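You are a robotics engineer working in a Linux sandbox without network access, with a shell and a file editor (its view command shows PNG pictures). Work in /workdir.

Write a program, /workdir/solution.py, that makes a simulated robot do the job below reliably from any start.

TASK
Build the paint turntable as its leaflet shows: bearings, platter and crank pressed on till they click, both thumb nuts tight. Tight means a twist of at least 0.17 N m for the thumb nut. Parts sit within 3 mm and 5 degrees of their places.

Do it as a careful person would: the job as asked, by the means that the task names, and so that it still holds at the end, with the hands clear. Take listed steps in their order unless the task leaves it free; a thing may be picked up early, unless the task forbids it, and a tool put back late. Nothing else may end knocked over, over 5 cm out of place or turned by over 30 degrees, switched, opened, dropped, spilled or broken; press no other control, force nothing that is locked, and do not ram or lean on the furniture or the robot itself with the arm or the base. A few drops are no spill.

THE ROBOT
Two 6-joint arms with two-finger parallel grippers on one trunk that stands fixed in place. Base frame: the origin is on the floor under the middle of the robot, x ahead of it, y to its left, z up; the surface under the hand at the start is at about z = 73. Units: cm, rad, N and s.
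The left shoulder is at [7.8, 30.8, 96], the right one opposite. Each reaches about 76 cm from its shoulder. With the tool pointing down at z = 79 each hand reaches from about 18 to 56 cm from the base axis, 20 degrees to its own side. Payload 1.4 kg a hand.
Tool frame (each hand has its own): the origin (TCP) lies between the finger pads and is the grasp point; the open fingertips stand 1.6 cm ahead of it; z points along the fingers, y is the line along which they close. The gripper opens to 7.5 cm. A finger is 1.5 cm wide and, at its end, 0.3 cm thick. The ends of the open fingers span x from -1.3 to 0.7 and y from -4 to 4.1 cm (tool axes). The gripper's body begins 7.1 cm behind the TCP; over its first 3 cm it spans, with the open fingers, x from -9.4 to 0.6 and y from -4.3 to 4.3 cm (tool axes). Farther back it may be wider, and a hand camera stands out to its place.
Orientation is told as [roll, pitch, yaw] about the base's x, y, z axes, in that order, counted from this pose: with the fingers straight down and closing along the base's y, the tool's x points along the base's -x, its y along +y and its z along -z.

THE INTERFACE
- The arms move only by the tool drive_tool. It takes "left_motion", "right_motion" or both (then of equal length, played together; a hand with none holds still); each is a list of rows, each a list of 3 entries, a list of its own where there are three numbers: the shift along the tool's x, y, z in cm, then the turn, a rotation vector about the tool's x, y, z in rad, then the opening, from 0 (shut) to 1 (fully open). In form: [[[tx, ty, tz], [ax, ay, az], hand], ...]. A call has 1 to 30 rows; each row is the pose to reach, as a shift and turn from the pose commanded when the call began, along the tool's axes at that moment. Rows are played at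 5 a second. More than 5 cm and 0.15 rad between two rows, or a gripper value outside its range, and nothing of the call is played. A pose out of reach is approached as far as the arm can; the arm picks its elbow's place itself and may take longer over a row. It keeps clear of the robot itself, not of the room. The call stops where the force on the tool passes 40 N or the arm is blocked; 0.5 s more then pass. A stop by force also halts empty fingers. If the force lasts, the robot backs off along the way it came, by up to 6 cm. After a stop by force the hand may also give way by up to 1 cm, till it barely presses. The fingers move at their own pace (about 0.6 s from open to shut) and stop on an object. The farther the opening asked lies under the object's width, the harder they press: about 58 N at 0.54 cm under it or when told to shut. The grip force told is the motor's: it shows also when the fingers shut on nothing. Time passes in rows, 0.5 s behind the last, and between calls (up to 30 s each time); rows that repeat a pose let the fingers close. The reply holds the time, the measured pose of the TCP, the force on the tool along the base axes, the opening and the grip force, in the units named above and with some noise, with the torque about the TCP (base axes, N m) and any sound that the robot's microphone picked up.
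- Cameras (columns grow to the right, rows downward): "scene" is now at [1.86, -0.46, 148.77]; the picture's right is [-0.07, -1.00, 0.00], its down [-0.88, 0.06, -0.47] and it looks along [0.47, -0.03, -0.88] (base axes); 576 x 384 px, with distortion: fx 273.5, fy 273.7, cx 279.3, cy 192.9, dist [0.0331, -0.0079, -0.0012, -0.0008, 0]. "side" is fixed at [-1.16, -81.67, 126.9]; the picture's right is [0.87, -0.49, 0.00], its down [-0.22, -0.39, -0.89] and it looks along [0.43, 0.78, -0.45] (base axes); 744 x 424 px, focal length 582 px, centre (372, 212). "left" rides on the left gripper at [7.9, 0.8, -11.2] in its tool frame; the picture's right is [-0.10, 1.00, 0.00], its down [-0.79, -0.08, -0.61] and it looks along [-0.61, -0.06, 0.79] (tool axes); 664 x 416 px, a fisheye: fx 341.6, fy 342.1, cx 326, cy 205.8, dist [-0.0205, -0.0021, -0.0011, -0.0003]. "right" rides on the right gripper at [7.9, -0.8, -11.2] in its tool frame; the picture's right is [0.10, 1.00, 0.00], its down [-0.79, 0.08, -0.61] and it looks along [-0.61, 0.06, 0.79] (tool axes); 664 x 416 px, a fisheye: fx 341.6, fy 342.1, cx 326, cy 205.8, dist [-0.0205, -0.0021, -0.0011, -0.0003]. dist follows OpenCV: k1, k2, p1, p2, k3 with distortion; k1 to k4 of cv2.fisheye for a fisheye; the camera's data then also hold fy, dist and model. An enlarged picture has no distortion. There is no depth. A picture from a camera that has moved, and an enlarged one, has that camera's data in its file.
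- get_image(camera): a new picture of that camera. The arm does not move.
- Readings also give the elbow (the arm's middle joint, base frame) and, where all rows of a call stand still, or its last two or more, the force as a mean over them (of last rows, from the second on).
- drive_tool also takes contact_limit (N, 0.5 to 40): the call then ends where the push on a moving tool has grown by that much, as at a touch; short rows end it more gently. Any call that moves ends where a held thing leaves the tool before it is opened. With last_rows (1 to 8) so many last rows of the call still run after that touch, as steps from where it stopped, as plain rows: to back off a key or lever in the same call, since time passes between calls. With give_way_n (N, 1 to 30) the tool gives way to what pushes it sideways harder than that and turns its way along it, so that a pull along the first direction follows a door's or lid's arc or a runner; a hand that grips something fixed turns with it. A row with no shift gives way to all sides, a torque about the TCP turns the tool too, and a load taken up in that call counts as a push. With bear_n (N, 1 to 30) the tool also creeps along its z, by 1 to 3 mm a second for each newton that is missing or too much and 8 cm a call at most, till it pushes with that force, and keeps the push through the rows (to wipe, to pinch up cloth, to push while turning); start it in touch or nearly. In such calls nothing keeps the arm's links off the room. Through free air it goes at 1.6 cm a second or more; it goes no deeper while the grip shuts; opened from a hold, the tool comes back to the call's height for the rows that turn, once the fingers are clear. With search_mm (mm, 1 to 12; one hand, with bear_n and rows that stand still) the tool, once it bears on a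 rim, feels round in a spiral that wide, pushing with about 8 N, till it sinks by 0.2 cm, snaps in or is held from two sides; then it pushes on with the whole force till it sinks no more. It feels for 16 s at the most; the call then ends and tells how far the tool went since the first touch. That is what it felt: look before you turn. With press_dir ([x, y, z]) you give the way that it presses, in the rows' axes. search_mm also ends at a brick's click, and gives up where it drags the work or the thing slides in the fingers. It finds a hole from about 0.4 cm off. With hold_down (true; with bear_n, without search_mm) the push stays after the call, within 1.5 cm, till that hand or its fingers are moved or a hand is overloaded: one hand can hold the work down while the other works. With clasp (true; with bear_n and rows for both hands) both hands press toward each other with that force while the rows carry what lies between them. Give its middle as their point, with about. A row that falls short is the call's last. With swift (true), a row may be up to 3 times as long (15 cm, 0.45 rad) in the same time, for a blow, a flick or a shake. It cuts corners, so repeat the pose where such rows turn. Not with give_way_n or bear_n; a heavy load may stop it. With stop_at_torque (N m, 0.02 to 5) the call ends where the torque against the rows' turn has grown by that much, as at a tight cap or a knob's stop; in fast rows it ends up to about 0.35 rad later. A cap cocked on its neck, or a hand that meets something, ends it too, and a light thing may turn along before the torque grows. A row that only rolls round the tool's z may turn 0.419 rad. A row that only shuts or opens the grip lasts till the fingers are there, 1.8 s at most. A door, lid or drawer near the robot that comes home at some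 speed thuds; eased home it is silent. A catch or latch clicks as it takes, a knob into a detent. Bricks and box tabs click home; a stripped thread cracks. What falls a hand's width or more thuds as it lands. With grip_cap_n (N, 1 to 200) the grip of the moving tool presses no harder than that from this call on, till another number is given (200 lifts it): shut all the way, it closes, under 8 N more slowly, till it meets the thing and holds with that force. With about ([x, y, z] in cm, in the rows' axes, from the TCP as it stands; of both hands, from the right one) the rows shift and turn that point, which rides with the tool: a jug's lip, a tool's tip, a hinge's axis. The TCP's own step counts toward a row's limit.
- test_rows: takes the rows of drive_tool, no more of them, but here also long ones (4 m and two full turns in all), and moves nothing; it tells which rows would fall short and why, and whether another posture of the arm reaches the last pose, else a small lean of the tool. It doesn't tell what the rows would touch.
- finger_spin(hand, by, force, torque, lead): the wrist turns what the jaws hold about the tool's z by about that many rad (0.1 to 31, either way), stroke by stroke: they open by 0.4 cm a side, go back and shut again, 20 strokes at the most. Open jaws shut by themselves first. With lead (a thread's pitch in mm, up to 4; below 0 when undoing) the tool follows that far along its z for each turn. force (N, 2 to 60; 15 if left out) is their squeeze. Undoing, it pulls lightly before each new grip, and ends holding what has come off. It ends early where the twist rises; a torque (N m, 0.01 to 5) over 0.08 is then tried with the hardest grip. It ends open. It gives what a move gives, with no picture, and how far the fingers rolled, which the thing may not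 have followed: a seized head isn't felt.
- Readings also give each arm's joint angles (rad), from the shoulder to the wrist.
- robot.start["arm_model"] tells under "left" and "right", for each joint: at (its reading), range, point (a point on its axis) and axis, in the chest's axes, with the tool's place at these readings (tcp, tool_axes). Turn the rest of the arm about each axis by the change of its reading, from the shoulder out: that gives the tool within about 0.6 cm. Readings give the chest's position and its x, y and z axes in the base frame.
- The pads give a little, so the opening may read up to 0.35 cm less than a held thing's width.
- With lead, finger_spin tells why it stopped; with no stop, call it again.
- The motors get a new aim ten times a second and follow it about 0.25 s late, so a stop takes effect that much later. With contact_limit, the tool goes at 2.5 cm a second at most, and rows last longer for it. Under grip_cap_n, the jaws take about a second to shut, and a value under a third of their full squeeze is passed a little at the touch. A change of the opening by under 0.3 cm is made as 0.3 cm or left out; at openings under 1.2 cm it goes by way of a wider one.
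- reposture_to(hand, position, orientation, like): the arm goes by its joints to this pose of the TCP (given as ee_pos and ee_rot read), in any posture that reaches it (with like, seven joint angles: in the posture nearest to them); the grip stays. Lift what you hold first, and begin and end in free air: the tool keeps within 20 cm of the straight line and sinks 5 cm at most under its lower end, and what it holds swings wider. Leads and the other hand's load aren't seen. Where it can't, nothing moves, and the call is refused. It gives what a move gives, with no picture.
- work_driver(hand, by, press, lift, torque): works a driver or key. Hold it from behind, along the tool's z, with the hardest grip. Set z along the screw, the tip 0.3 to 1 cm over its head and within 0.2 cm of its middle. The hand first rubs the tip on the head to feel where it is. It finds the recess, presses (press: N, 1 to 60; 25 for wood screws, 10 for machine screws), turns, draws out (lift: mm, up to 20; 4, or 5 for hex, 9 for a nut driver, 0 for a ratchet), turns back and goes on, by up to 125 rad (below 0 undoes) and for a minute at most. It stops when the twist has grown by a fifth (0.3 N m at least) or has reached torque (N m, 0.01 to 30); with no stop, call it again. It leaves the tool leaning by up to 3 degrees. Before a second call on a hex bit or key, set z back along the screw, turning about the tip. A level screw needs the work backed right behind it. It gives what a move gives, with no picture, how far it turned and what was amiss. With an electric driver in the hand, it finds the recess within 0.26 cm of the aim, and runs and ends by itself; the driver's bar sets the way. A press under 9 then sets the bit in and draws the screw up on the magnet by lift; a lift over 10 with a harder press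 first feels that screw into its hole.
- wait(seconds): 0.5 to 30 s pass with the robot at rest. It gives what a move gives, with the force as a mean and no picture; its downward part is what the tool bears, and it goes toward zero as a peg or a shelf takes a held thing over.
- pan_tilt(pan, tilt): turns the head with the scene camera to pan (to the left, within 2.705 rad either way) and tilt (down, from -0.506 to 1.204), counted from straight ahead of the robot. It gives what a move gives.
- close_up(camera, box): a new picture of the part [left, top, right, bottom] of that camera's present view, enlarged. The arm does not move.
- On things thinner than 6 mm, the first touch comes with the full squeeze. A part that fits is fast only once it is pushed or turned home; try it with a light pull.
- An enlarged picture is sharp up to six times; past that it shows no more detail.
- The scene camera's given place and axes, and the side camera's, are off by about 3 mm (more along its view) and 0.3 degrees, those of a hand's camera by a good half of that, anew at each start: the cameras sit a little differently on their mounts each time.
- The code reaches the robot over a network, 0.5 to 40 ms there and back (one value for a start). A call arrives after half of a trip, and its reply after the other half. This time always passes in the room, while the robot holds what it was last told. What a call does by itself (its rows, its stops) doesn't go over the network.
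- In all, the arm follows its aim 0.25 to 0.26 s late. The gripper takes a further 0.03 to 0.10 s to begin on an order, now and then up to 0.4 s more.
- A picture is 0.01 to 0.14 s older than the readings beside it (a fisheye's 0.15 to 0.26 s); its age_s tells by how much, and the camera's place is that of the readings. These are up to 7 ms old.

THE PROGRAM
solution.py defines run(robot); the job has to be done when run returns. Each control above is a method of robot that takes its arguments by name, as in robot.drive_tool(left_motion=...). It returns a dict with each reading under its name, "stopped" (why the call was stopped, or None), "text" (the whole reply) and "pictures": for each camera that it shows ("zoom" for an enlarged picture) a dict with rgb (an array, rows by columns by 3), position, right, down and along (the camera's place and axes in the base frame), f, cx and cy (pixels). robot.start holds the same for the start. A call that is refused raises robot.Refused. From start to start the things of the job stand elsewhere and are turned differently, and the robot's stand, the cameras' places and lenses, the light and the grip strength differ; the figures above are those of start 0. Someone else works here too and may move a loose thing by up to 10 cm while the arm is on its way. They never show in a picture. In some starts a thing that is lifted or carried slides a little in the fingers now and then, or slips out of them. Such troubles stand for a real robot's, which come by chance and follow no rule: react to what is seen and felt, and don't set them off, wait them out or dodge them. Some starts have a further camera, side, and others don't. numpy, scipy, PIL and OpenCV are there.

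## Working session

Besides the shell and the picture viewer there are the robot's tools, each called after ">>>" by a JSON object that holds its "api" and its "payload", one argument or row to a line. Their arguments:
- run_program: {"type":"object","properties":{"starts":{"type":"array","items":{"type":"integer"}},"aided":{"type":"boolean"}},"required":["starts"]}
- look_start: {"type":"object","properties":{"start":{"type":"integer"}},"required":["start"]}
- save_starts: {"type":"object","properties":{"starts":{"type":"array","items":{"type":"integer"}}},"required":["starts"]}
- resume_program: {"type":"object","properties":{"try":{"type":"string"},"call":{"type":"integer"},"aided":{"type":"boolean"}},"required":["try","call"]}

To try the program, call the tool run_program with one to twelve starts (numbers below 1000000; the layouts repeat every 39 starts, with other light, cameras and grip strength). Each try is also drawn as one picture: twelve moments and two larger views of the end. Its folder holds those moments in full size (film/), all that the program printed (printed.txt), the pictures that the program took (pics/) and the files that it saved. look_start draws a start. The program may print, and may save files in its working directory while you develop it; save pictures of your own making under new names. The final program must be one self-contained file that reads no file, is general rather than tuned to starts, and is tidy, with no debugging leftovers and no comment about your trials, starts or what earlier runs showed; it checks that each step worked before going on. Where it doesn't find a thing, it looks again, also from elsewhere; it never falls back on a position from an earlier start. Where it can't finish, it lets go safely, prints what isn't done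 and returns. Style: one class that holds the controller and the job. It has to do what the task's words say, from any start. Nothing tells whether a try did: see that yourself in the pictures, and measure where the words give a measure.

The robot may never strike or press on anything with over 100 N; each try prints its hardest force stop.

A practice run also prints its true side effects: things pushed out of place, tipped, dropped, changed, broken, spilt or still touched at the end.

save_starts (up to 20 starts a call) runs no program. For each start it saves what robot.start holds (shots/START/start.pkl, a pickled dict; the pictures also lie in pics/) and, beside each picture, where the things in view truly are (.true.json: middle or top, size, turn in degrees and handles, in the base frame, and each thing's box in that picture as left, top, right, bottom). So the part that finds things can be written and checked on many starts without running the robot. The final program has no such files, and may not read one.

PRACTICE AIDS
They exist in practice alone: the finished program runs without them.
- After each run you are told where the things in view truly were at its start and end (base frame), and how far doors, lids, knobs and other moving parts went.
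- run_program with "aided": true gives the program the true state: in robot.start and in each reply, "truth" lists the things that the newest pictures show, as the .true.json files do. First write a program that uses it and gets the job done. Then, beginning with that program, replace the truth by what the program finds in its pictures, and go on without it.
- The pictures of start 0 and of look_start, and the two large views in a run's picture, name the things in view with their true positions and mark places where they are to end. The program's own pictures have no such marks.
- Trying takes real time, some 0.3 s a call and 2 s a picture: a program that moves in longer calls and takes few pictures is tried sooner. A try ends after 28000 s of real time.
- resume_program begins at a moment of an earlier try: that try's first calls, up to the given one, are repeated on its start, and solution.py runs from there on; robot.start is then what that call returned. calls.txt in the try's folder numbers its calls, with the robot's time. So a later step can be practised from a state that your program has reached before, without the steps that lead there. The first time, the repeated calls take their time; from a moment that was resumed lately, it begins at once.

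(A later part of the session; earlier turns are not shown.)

View /workdir/pics/m.png

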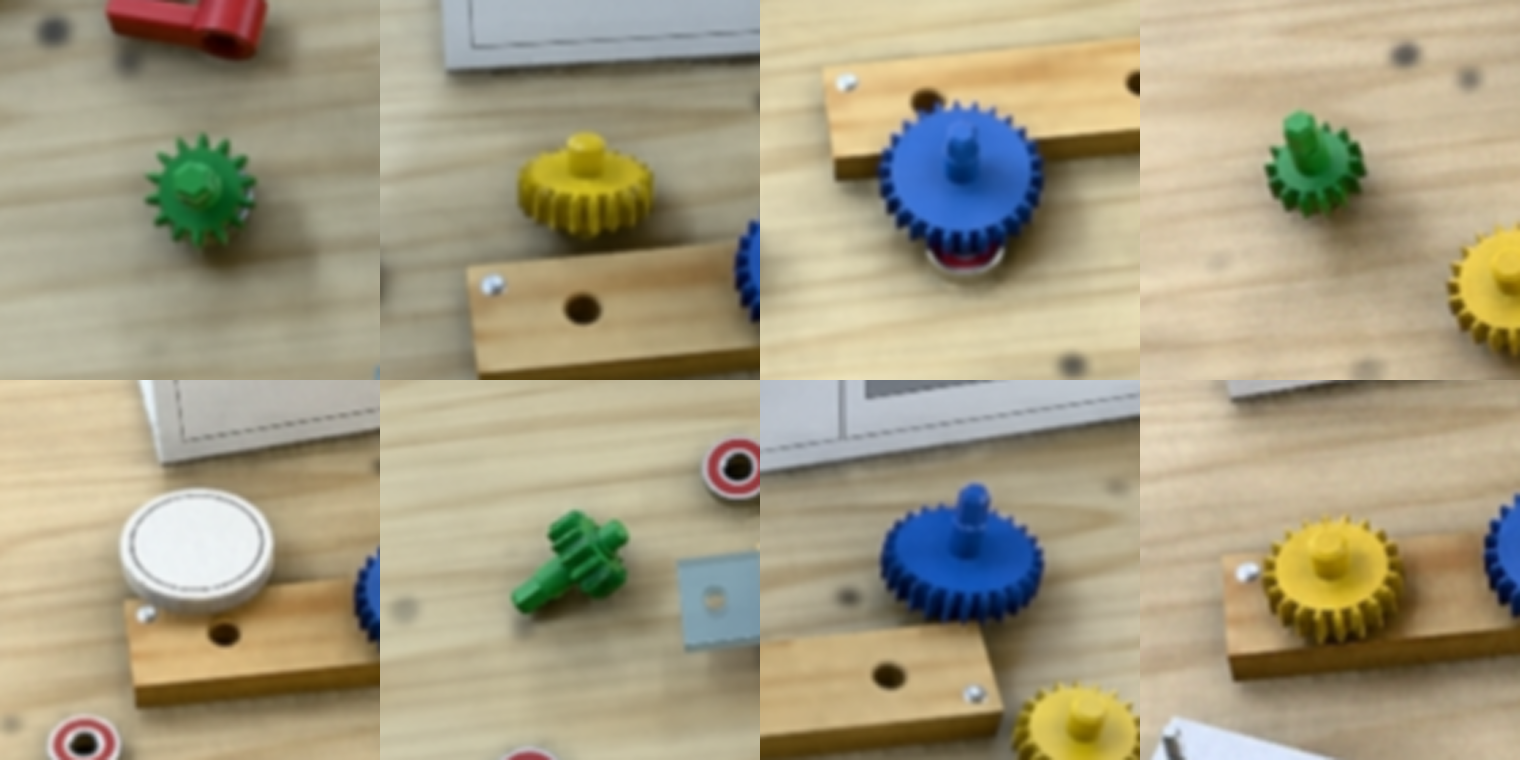

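View /workdir/pics/m2.png

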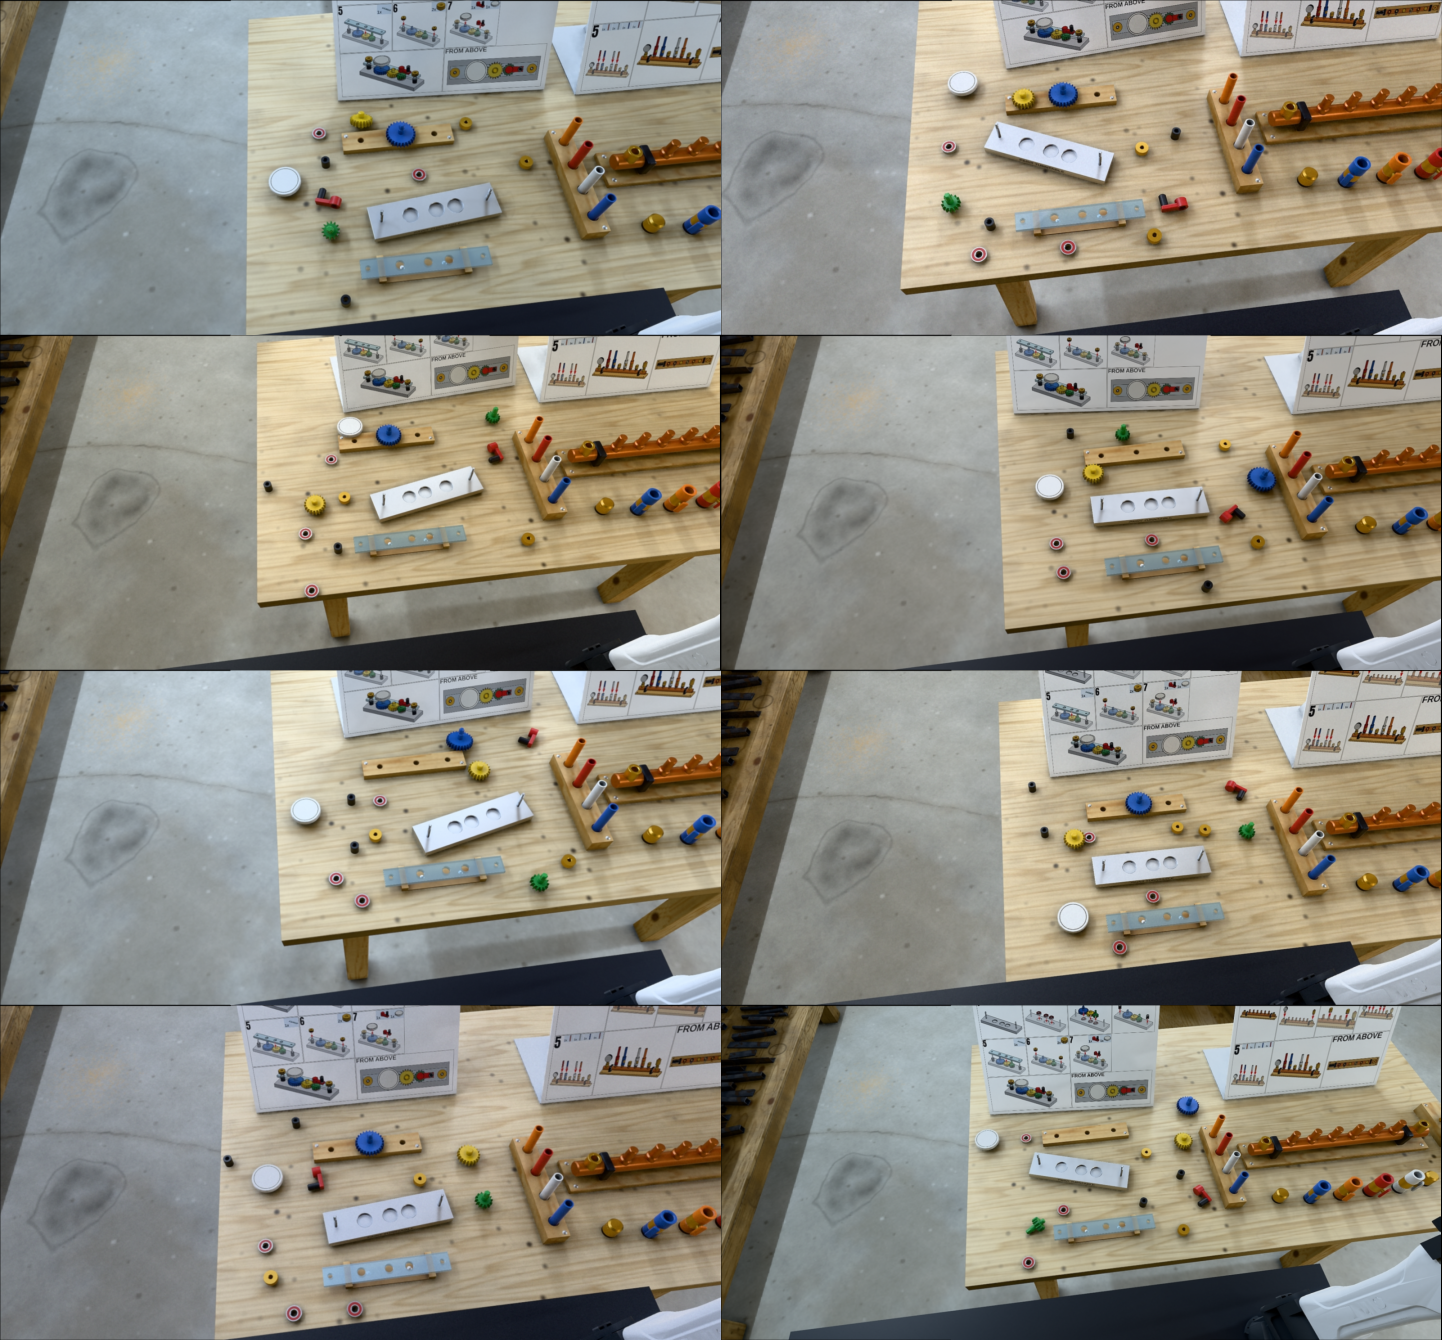

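```bash
cd /workdir && ls src dev runs && wc -l src/*
```

```text
dev:
006_start12.pkl
006_start31.pkl
c1.py
c2.py
c3.py
c4.py
c5.py
c6.py
c7.py
c8.py
c9.py
dims.py
e1.py
e2.py
e3.py
e4.py
e5.py
e6.py
e7.py
e8.py
kin0.py
lib0.py
load.py
t1.py
t2.py
t3.py
t4.py
vis0.py

runs:
001_start0
004_start0
005_start12
006_start12
006_start28
006_start31
007_start12
007_start31
008_start12
009_start12
009_start24
010_start0
011_start0
012_start0
013_start12
013_start31
014_start12
014_start24
014_start31
015_start1
015_start21
016_start0
016_start10
016_start11
016_start12
016_start2
016_start3
016_start4
016_start5
016_start6
016_start7
016_start8
016_start9

src:
10_geometry.py
20_shapes.py
30_vision.py
50_control.py
  124 src/10_geometry.py
   58 src/20_shapes.py
  196 src/30_vision.py
   52 src/50_control.py
  430 total
```

```bash
cd /workdir && cat src/10_geometry.py src/20_shapes.py
```

```text
"""Builds the paint turntable: bearings, gears, sleeves, cover, thumb nuts, platter and crank.

Units are cm, rad, N and s. A pose is a 4 x 4 matrix; a shape is a list of convex pieces, each an array of corners.
"""
from types import SimpleNamespace

import cv2
import numpy as np
from scipy.optimize import least_squares
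from scipy.spatial import ConvexHull
from scipy.spatial.transform import Rotation

DEG = np.pi / 180
TABLE = 73.0
UP = np.array([0.0, 0.0, 1.0])
JOINTS = [0, 1, 3, 4, 5, 6]
inv = np.linalg.inv
norm = np.linalg.norm


# ---------------------------------------------------------------- poses

def pose(shift=(0, 0, 0), turn=(0, 0, 0)):
    """The pose with this origin and this rotation vector."""
    result = np.eye(4)
    result[:3, :3] = cv2.Rodrigues(np.asarray(turn, float))[0]
    result[:3, 3] = shift
    return result


def spin(angle):
    return pose(turn=(0, 0, angle))


def lifted(place, height):
    return pose((0, 0, height)) @ place


def twist(place):
    """Origin and rotation vector of a pose, as six numbers."""
    return np.r_[place[:3, 3], Rotation.from_matrix(place[:3, :3]).as_rotvec()]


def apply(place, points):
    return np.asarray(points, float) @ place[:3, :3].T + place[:3, 3]


def heading(place):
    return np.arctan2(place[1, 0], place[0, 0])


def lean(place):
    """The angle between a pose's z axis and the vertical."""
    return np.arccos(np.clip(place[2, 2], -1, 1))


def wrap(angle, period=2 * np.pi):
    return (angle + period / 2) % period - period / 2


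def tool_pose(point, yaw, tilt):
    """Fingers down, then tipped forward by tilt about their closing line, then turned by yaw."""
    return pose(point) @ spin(yaw) @ pose(turn=(0, np.pi - tilt, 0))


# ---------------------------------------------------------------- the arms' kinematics

def forward(arm, angles):
    """Tool poses and Jacobians for one set of joint angles or an array of them."""
    angles = np.asarray(angles, float)
    link = np.broadcast_to(np.eye(4), angles.shape[:-1] + (4, 4))
    axes, points = [], []
    for joint in range(6):
        axes.append(link[..., :3, :3] @ arm.axes[joint])
        points.append(link[..., :3, :3] @ arm.points[joint] + link[..., :3, 3])
        angle = (angles[..., joint] - arm.zero[joint])[..., None, None]
        screw = arm.screws[joint]
        link = link @ (np.eye(4) + np.sin(angle) * screw + (1 - np.cos(angle)) * (screw @ screw))
    tool = link @ arm.tool
    axes, points = np.stack(axes, -1), np.stack(points, -1)
    return tool, np.concatenate([np.cross(axes, tool[..., :3, 3:] - points, axis=-2), axes], -2)


def solve_joints(arm, tools, guess=None):
    """Joint angles for an array of tool poses, and how far each set stays inside the joints' ranges."""
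    tools = np.asarray(tools).reshape(-1, 4, 4)
    if guess is None:
        wrist = tools[:, :3, 3] - 24 * tools[:, :3, 2] - arm.points[0]
        bearing = np.arctan2(wrist[:, 1], wrist[:, 0])
        yaw = np.arctan2(-tools[:, 0, 1], tools[:, 1, 1])
        angles = np.tile([0, 0.7, 1.7, 0.6, np.pi / 2, 0], (len(tools), 1))
        angles[:, 0] = bearing * arm.axes[0, 2]
        angles[:, 5] = wrap(yaw - bearing) * -arm.axes[0, 2]
    else:
        angles = np.broadcast_to(guess, (len(tools), 6)).copy()
    for _ in range(25):
        now, jacobian = forward(arm, angles)
        turn = Rotation.from_matrix(tools[:, :3, :3] @ now[:, :3, :3].transpose(0, 2, 1)).as_rotvec()
        error = np.c_[tools[:, :3, 3] - now[:, :3, 3], turn]
        if np.abs(error).max() < 1e-5:
            break
        step = np.linalg.solve(jacobian, error[..., None])[..., 0]
        angles += step / np.maximum(1, np.abs(step).max(1, keepdims=True) / 0.35)
        angles[:, 2] = np.maximum(angles[:, 2], 0.3)
    room = np.minimum(angles - arm.limits[:, 0], arm.limits[:, 1] - angles).min(1)
    return angles, np.where(np.abs(error).max(1) < 1e-3, room, -1)


def make_arm(name, start):
    """The kinematic model and the controller's state of one arm."""
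    model, chest = start['arm_model'][name], np.array(start['chest position'])
    axes = np.array(model['axis'])[JOINTS]
    axes /= norm(axes, axis=1, keepdims=True)
    points = np.array(model['point'])[JOINTS] + chest
    screws = np.zeros((6, 4, 4))
    screws[:, :3, :3] = np.cross(np.eye(3), axes[:, None])
    screws[:, :3, 3] = np.cross(points, axes)
    tool = pose(np.array(model['tcp']) + chest, Rotation.from_matrix(np.array(model['tool_axes']).T).as_rotvec())
    limits = np.array(model['range'])[JOINTS]
    limits[2, 0] = 0.42
    zero = np.array(model['at'])[JOINTS]
    return SimpleNamespace(name=name, axes=axes, points=points, screws=screws, tool=tool, limits=limits, zero=zero,
                           read=zero.copy(), aim=zero.copy(), offset=np.zeros(6), opening=7.5, width=7.5)

# ---------------------------------------------------------------- shapes

def ring(radius, z, x=0.0, corners=40):
    angles = np.arange(corners) * 2 * np.pi / corners
    return np.c_[x + radius * np.cos(angles), radius * np.sin(angles), np.full(corners, float(z))]


def turned(*profile, x=0.0, corners=40):
    """A convex solid of revolution from (radius, height) pairs."""
    return np.vstack([ring(radius, z, x, corners) for radius, z in profile])


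def block(xs, ys, zs):
    return np.array([[x, y, z] for x in xs for y in ys for z in zs], float)


def skin(pieces, spacing):
    """Points spread over the faces of convex pieces."""
    points = []
    for piece in pieces:
        for triangle in piece[ConvexHull(piece).simplices]:
            count = int(norm(triangle - np.roll(triangle, 1, 0), axis=1).max() / spacing) + 1
            shares = np.array([[i, j, count - i - j] for i in range(count + 1) for j in range(count + 1 - i)])
            points.append(shares @ triangle / count)
    points = np.vstack(pieces + points)
    return points[np.unique(np.round(points / spacing), axis=0, return_index=True)[1]]


def patch(pieces, tone, behind=()):
    """An area of one colour: its pieces, the tone that is higher inside than outside, and pieces that may hide it."""
    return SimpleNamespace(pieces=pieces, tone=tone, behind=list(behind))


BLUE, GREEN, YELLOW = np.array([-1, 0, 1.0]), np.array([-0.5, 1, -0.5]), np.array([0.5, 0.5, -1])
RED, DARK, PALE, ANY = np.array([1, -1.0, 0]), np.full(3, -0.25), np.array([-0.9, 0.1, 1.1]), np.zeros(3)

FINGER = [np.array([[x, y, z] for x, ys, z in corners for y in ys]) for corners in (
    [(0.62, (0, 0.2), 1.6), (-0.58, (0, 0.2), 1.6), (0.57, (0, 0.68), -1.2), (-3.7, (0, 0.6), -1.2)],
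    [(0.57, (0, 0.68), -1.2), (-3.7, (0, 0.6), -1.2), (0.5, (0.19, 2.2), -5.1), (-5, (0.05, 1.0), -2.3),
     (-5, (0.19, 2.2), -5.1)],
    [(-5, (0.05, 1.0), -2.3), (-9.9, (0.15, 2.0), -4.1), (-9.9, (0.2, 2.4), -7), (0.5, (0.2, 2.4), -7),
     (0.5, (0.19, 2.2), -5.1)])]
PALM = [block((-10, 0.7), (-4.3, 4.3), (-8.6, -5.9)), turned((3.1, -8.6), (3.1, -20), x=-4.4, corners=12)]
CAMERA = [block((7.3, 10.3), (-2, 2), (-13.8, -10.8)), block((-1, 8), (-1.3, 1.3), (-12.9, -12))]
MOUNTS = {'left': pose((7.894, 0.773, -11.312), np.array([-28.43, -31.37, 91.74]) * DEG),
          'right': pose((7.902, -0.768, -11.215), np.array([-30.56, -27.72, 81.08]) * DEG)}
FINGER_SKIN = np.vstack([skin(FINGER[:1], 0.5), skin(FINGER[1:], 1.0)])
BODY_SKIN = skin(PALM + CAMERA, 1.5)


def fingers(width):
    return [(piece + [0, width / 2, 0]) * [1, side, 1] for piece in FINGER for side in (1, -1)]


def hand_points(width):
    finger = FINGER_SKIN + [0, width / 2, 0]
    return np.vstack([finger, finger * [1, -1, 1], BODY_SKIN])
```

```bash
cd /workdir && cat src/30_vision.py src/50_control.py
```

```text
# ---------------------------------------------------------------- fitting a shape to a picture

def make_view(picture, camera):
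    """An enlarged (undistorted) picture with the pose of its camera."""
    return SimpleNamespace(image=cv2.GaussianBlur(picture['rgb'].astype(np.float32), (0, 0), 0.7), camera=camera,
                           f=float(picture['f']), centre=np.array([picture['cx'], picture['cy']], float))


def camera_of(picture):
    axes = np.array([picture['right'], picture['down'], picture['along']]).T
    return pose(picture['position'], Rotation.from_matrix(axes).as_rotvec())


def shrunk(view, factor):
    if factor > 0.8:
        return view
    image = cv2.resize(view.image, None, fx=factor, fy=factor, interpolation=cv2.INTER_AREA)
    return SimpleNamespace(image=image, camera=view.camera, f=view.f * factor, centre=(view.centre + 0.5) * factor - 0.5)


def pixels(view, points):
    """Where points given in the camera's frame appear."""
    return view.centre + view.f * points[..., :2] / np.maximum(points[..., 2:], 0.5)


def ray_to_level(view, pixel, level):
    """The point at this height that appears at this pixel."""
    ray = view.camera[:3, :3] @ np.r_[(pixel - view.centre) / view.f, 1]
    return view.camera[:3, 3] + ray * (level - view.camera[2, 3]) / ray[2]


def tone_of(colours, tone):
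    """A weighted sum of the colours' logarithms; its steps do not depend on colour cast or exposure."""
    return np.log(colours + 12) @ np.asarray(tone, np.float32)


def sample(image, places):
    places = places.astype(np.float32)
    return cv2.remap(image, places[..., 0], places[..., 1], cv2.INTER_LINEAR, borderMode=cv2.BORDER_REPLICATE)


def paint(view, place, pieces, mask=None):
    """Draws pieces into a mask. Returns it with the corners of each piece's outline, in the camera's frame."""
    if mask is None:
        mask = np.zeros(view.image.shape[:2], np.uint8)
    to_camera, loops = inv(view.camera) @ place, []
    for piece in pieces:
        corners = apply(to_camera, piece)
        flat = pixels(view, corners).astype(np.float32)
        order = cv2.convexHull(flat, returnPoints=False)[:, 0]
        cv2.fillConvexPoly(mask, np.round(flat[order] * 16).astype(np.int32), 1, cv2.LINE_8, 4)
        loops.append(corners[order])
    return mask, loops


def outline(view, place, patches, hidden=None):
    """Points on the visible borders of a thing's patches: camera-frame points, outward normals and tones."""
    height, width = view.image.shape[:2]
    found = []
    for patch in patches:
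        mask, loops = paint(view, place, patch.pieces)
        begin, end = np.vstack(loops), np.vstack([np.roll(loop, -1, 0) for loop in loops])
        length = np.r_[0, np.cumsum(norm(end - begin, axis=1))]
        step = max(2.5 * np.median(begin[:, 2]) / view.f, length[-1] / (150 + 40 * len(loops)))
        along = np.arange(step / 2, length[-1], step)
        side = np.searchsorted(length, along) - 1
        share = (along - length[side]) / (length[side + 1] - length[side])
        points = begin[side] + share[:, None] * (end - begin)[side]
        flat = pixels(view, points)
        tangent = pixels(view, points + 1e-3 * (end - begin)[side]) - flat
        normal = tangent[:, ::-1] * [1, -1] / (norm(tangent, axis=1, keepdims=True) + 1e-12)
        keep = (flat > 3).all(1) & (flat < [width - 4, height - 4]).all(1) & (points[:, 2] > 2)
        points, flat, normal = points[keep], flat[keep], normal[keep]
        cover = paint(view, place, patch.behind, None if hidden is None else hidden.copy())[0]
        outer, inner = (np.round(flat + shift * normal).astype(int)[:, ::-1].T for shift in (2, -2))
        keep = (mask[tuple(outer)] | cover[tuple(outer)] | cover[tuple(inner)]) == 0
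        found.append(np.c_[points, normal, np.tile(patch.tone, (len(points), 1))][keep])
    found = np.vstack(found)
    return found[:, :3], found[:, 3:5], found[:, 5:]


def find_edges(view, flat, normal, tones, reach):
    """For each border point, the offset along its normal of the best edge and that edge's strength (0 to 1)."""
    offsets = np.arange(-reach - 2, reach + 2.01, 0.5)
    colours = sample(view.image, flat[:, None] + offsets[:, None] * normal[:, None])
    tone = np.einsum('ijk,ik->ij', np.log(colours + 12), tones)
    slope = norm(colours[:, 2:-4] - colours[:, 4:-2], axis=2) + norm(colours[:, 1:-5] - colours[:, 5:-1], axis=2)
    drop = np.maximum(tone[:, :-6] - tone[:, 6:], 0)
    drop = np.where(tones.any(1)[:, None], drop, slope / 250)
    strength = drop / (drop + 0.12) * slope / (slope + 12)
    offsets = offsets[3:-3]
    peak = (slope[:, 1:-1] >= slope[:, :-2]) & (slope[:, 1:-1] > slope[:, 2:])
    best = np.argmax(peak * (strength * np.exp(-0.5 * (offsets / reach) ** 2))[:, 1:-1], 1) + 1
    rows = np.arange(len(flat))
    before, top, after = (slope[rows, best + k] for k in (-1, 0, 1))
    fine = np.clip(0.5 * (before - after) / np.minimum(before - 2 * top + after, -1e-6), -1, 1)
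    return offsets[best] + 0.5 * fine, strength[rows, best] * peak[rows, best - 1]


def refine(view, place, patches, prior, spread, hidden=None, reaches=(5, 3, 2, 2)):
    """Moves a pose until the outline lies on the picture's edges, weighed against a prior pose.

    spread holds the prior's standard deviations along and about its own axes.
    Returns the pose, the share of the outline that edges bear out, and the number of border points seen.
    """
    score, count = 0.0, 0
    for reach in reaches:
        points, normal, tones = outline(view, place, patches, hidden)
        if len(points) < 12:
            return place, 0.0, 0
        offset, strength = find_edges(view, pixels(view, points), normal, tones, reach)
        goal = (pixels(view, points) * normal).sum(1) + offset
        local = apply(inv(place) @ view.camera, points)
        for _ in range(4):
            to_camera = inv(view.camera) @ place
            points = apply(to_camera, local)
            miss = goal - (pixels(view, points) * normal).sum(1)
            pull = np.c_[normal, -(normal * points[:, :2]).sum(1) / points[:, 2]] * (view.f / points[:, 2:])
            pull = pull @ to_camera[:3, :3]
            jacobian = np.c_[pull, np.cross(local, pull)]
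            weight = strength / (1 + (miss / (0.3 * reach)) ** 2) / (0.4 * reach ** 2)
            stiffness = 1 / np.asarray(spread) ** 2
            step = np.linalg.solve(jacobian.T @ (jacobian * weight[:, None]) + np.diag(stiffness),
                                   jacobian.T @ (weight * miss) - stiffness * twist(inv(prior) @ place))
            place = place @ pose(step[:3], step[3:])
        score, count = float(np.mean(strength * np.exp(-0.5 * (miss / 0.9) ** 2))), len(points)
    return place, score, count


def slide(view, place, patches, reach, hidden=None):
    """The shift across the line of sight, up to reach, that puts the outline best on the picture's edges."""
    points, normal, tones = outline(view, place, patches, hidden)
    if len(points) < 12:
        return place, 0.0
    depth = np.median(points[:, 2])
    span = int(reach * view.f / depth) + 1
    flat = np.round(pixels(view, points)).astype(int)
    low, high = flat.min(0), flat.max(0) + 1
    pad = span + 3
    window = cv2.copyMakeBorder(view.image, pad, pad, pad, pad, cv2.BORDER_REPLICATE)
    window = cv2.GaussianBlur(window[low[1]:high[1] + 2 * pad, low[0]:high[0] + 2 * pad], (0, 0), 0.9)
    total = np.zeros((2 * span + 1, 2 * span + 1), np.float32)
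    for tone in np.unique(tones[tones.any(1)], axis=0):
        level = tone_of(window, tone)
        field = np.dstack([cv2.Sobel(level, -1, 1, 0), cv2.Sobel(level, -1, 0, 1)])[3:-3, 3:-3]
        field /= norm(field, axis=2, keepdims=True) + 0.25
        template = np.zeros((high[1] - low[1], high[0] - low[0], 2), np.float32)
        chosen = (tones == tone).all(1)
        np.add.at(template, tuple((flat[chosen] - low)[:, ::-1].T), -normal[chosen])
        total += cv2.matchTemplate(field, template, cv2.TM_CCORR) / len(points)
    shifts = np.arange(-span, span + 1)
    total *= 1 - 0.15 * (shifts ** 2 + shifts[:, None] ** 2) / span ** 2
    _, score, _, best = cv2.minMaxLoc(total)
    shift = view.camera[:3, :3] @ np.r_[(np.array(best) - span) * depth / view.f, 0]
    return pose(shift) @ place, score


def fit(view, guesses, patches, reach, spread, blockers=()):
    """The best fit of a thing among guesses that may be off by reach. blockers are (pose, pieces) in the way."""
    depth = apply(inv(view.camera), guesses[0][:3, 3])[2]
    levels = [shrunk(view, depth / view.f / size) for size in (0.07, 0.03)] + [view]
    masks = []
    for level in levels:
        mask = np.zeros(level.image.shape[:2], np.uint8)
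        for place, pieces in blockers:
            paint(level, place, pieces, mask)
        margin = 2 * int(0.08 * level.f / depth + 1) + 1
        masks.append(cv2.dilate(mask, np.ones((margin, margin), np.uint8)))
    slid = sorted(((*slide(levels[0], guess, patches, reach, masks[0]), guess) for guess in guesses),
                  key=lambda entry: -entry[1])
    rough = [(*refine(levels[0], place, patches, guess, spread, masks[0], (4, 2.5, 2)), guess)
             for place, _, guess in slid[:4]]
    place, score, count, guess = max(rough, key=lambda entry: entry[1])
    for k in (1, 2):
        if levels[k] is not levels[k - 1] and levels[k].f > levels[k - 1].f:
            place, score, count = refine(levels[k], place, patches, guess, spread, masks[k], (3, 2, 2))
    return SimpleNamespace(place=place, score=score, count=count)


def mosaic(pictures):
    """Joins enlarged pictures from one resting camera into one view."""
    f = float(np.mean([picture['f'] for picture in pictures]))
    sizes = [np.array(picture['rgb'].shape[1::-1]) for picture in pictures]
    centres = [np.array([picture['cx'], picture['cy']]) for picture in pictures]
    low = np.min([-centre * f / picture['f'] for centre, picture in zip(centres, pictures)], 0)
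    high = np.max([(size - centre) * f / picture['f'] for size, centre, picture in zip(sizes, centres, pictures)], 0)
    size = tuple(int(extent) for extent in high - low)
    total = np.zeros(size[::-1] + (4,), np.float32)
    for centre, picture in zip(centres, pictures):
        rows, columns = (np.minimum(np.arange(n), np.arange(n)[::-1]) for n in picture['rgb'].shape[:2])
        weight = np.outer(rows, columns)[..., None].astype(np.float32)
        scale = f / picture['f']
        total += cv2.warpAffine(np.dstack([picture['rgb'] * weight, weight]), np.c_[scale * np.eye(2), -low - scale * centre], size)
    joined = {'rgb': total[..., :3] / np.maximum(total[..., 3:], 1e-3), 'f': f, 'cx': -low[0], 'cy': -low[1]}
    return make_view(joined, camera_of(pictures[0]))

class Builder:
    """Controls both arms and carries out the job."""

    def __init__(self, robot):
        self.robot = robot
        self.arms = [make_arm(name, robot.start) for name in ('right', 'left')]
        for arm in self.arms:
            arm.mount = MOUNTS[arm.name]
        self.take_readings(robot.start)

    # ------------------------------------------------------------ moving

    def take_readings(self, reply):
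        self.reply = reply
        for arm in self.arms:
            turn = Rotation.from_euler('xyz', reply[arm.name + '_ee_rot']) * Rotation.from_rotvec((0, np.pi, 0))
            tool = pose(reply[arm.name + '_ee_pos'], turn.as_rotvec())
            arm.read = solve_joints(arm, tool, np.array(reply[arm.name + '_joint angles'])[JOINTS])[0][0]
            arm.width = reply[arm.name + '_grip_width']

    def tool_of(self, arm):
        """Where the tool truly is, by the readings and the calibration."""
        return forward(arm, arm.read + arm.offset)[0]

    def play(self, arm, aims, opening=None, **options):
        """Commands the joint angles of each row in turn. Returns whether all rows were played."""
        if opening is not None:
            arm.opening = float(np.clip(opening, 0, 7.5))
        for first in range(0, len(aims), 30):
            chunk = np.array(aims[first:first + 30])
            steps = [twist(step) for step in inv(forward(arm, arm.aim)[0]) @ forward(arm, chunk)[0]]
            rows = [[step[:3].tolist(), step[3:].tolist(), arm.opening / 7.5] for step in steps]
            self.take_readings(self.robot.drive_tool(**{arm.name + '_motion': rows}, **options))
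            if self.reply['stopped'] or 'out of reach' in self.reply['text']:
                arm.aim = arm.read.copy()
                return False
            arm.aim = chunk[-1]
        return True

    def paced(self, arm, path, speed=20.0):
        """Rows along a path of joint angles, easing in and out, with the tool no faster than speed."""
        path = np.array(path)
        tools = forward(arm, path)[0]
        shifts = norm(np.diff(tools[:, :3, 3], axis=0), axis=1)
        turns = Rotation.from_matrix(tools[1:, :3, :3] @ tools[:-1, :3, :3].transpose(0, 2, 1)).magnitude()
        cost = np.max([shifts / (0.2 * speed), turns / 0.125, np.abs(np.diff(path, axis=0)).max(1) / 0.2], 0)
        cost = np.r_[0, np.cumsum(cost + 1e-9)]
        count = int(cost[-1] + 1) + (1 if cost[-1] > 1.5 else 0)
        steps = np.minimum(1, np.minimum(np.arange(1, count + 1), np.arange(count, 0, -1)) / 2)
        marks = np.cumsum(steps) / steps.sum() * cost[-1]
        return list(np.array([np.interp(marks, cost, joint) for joint in path.T]).T)
```

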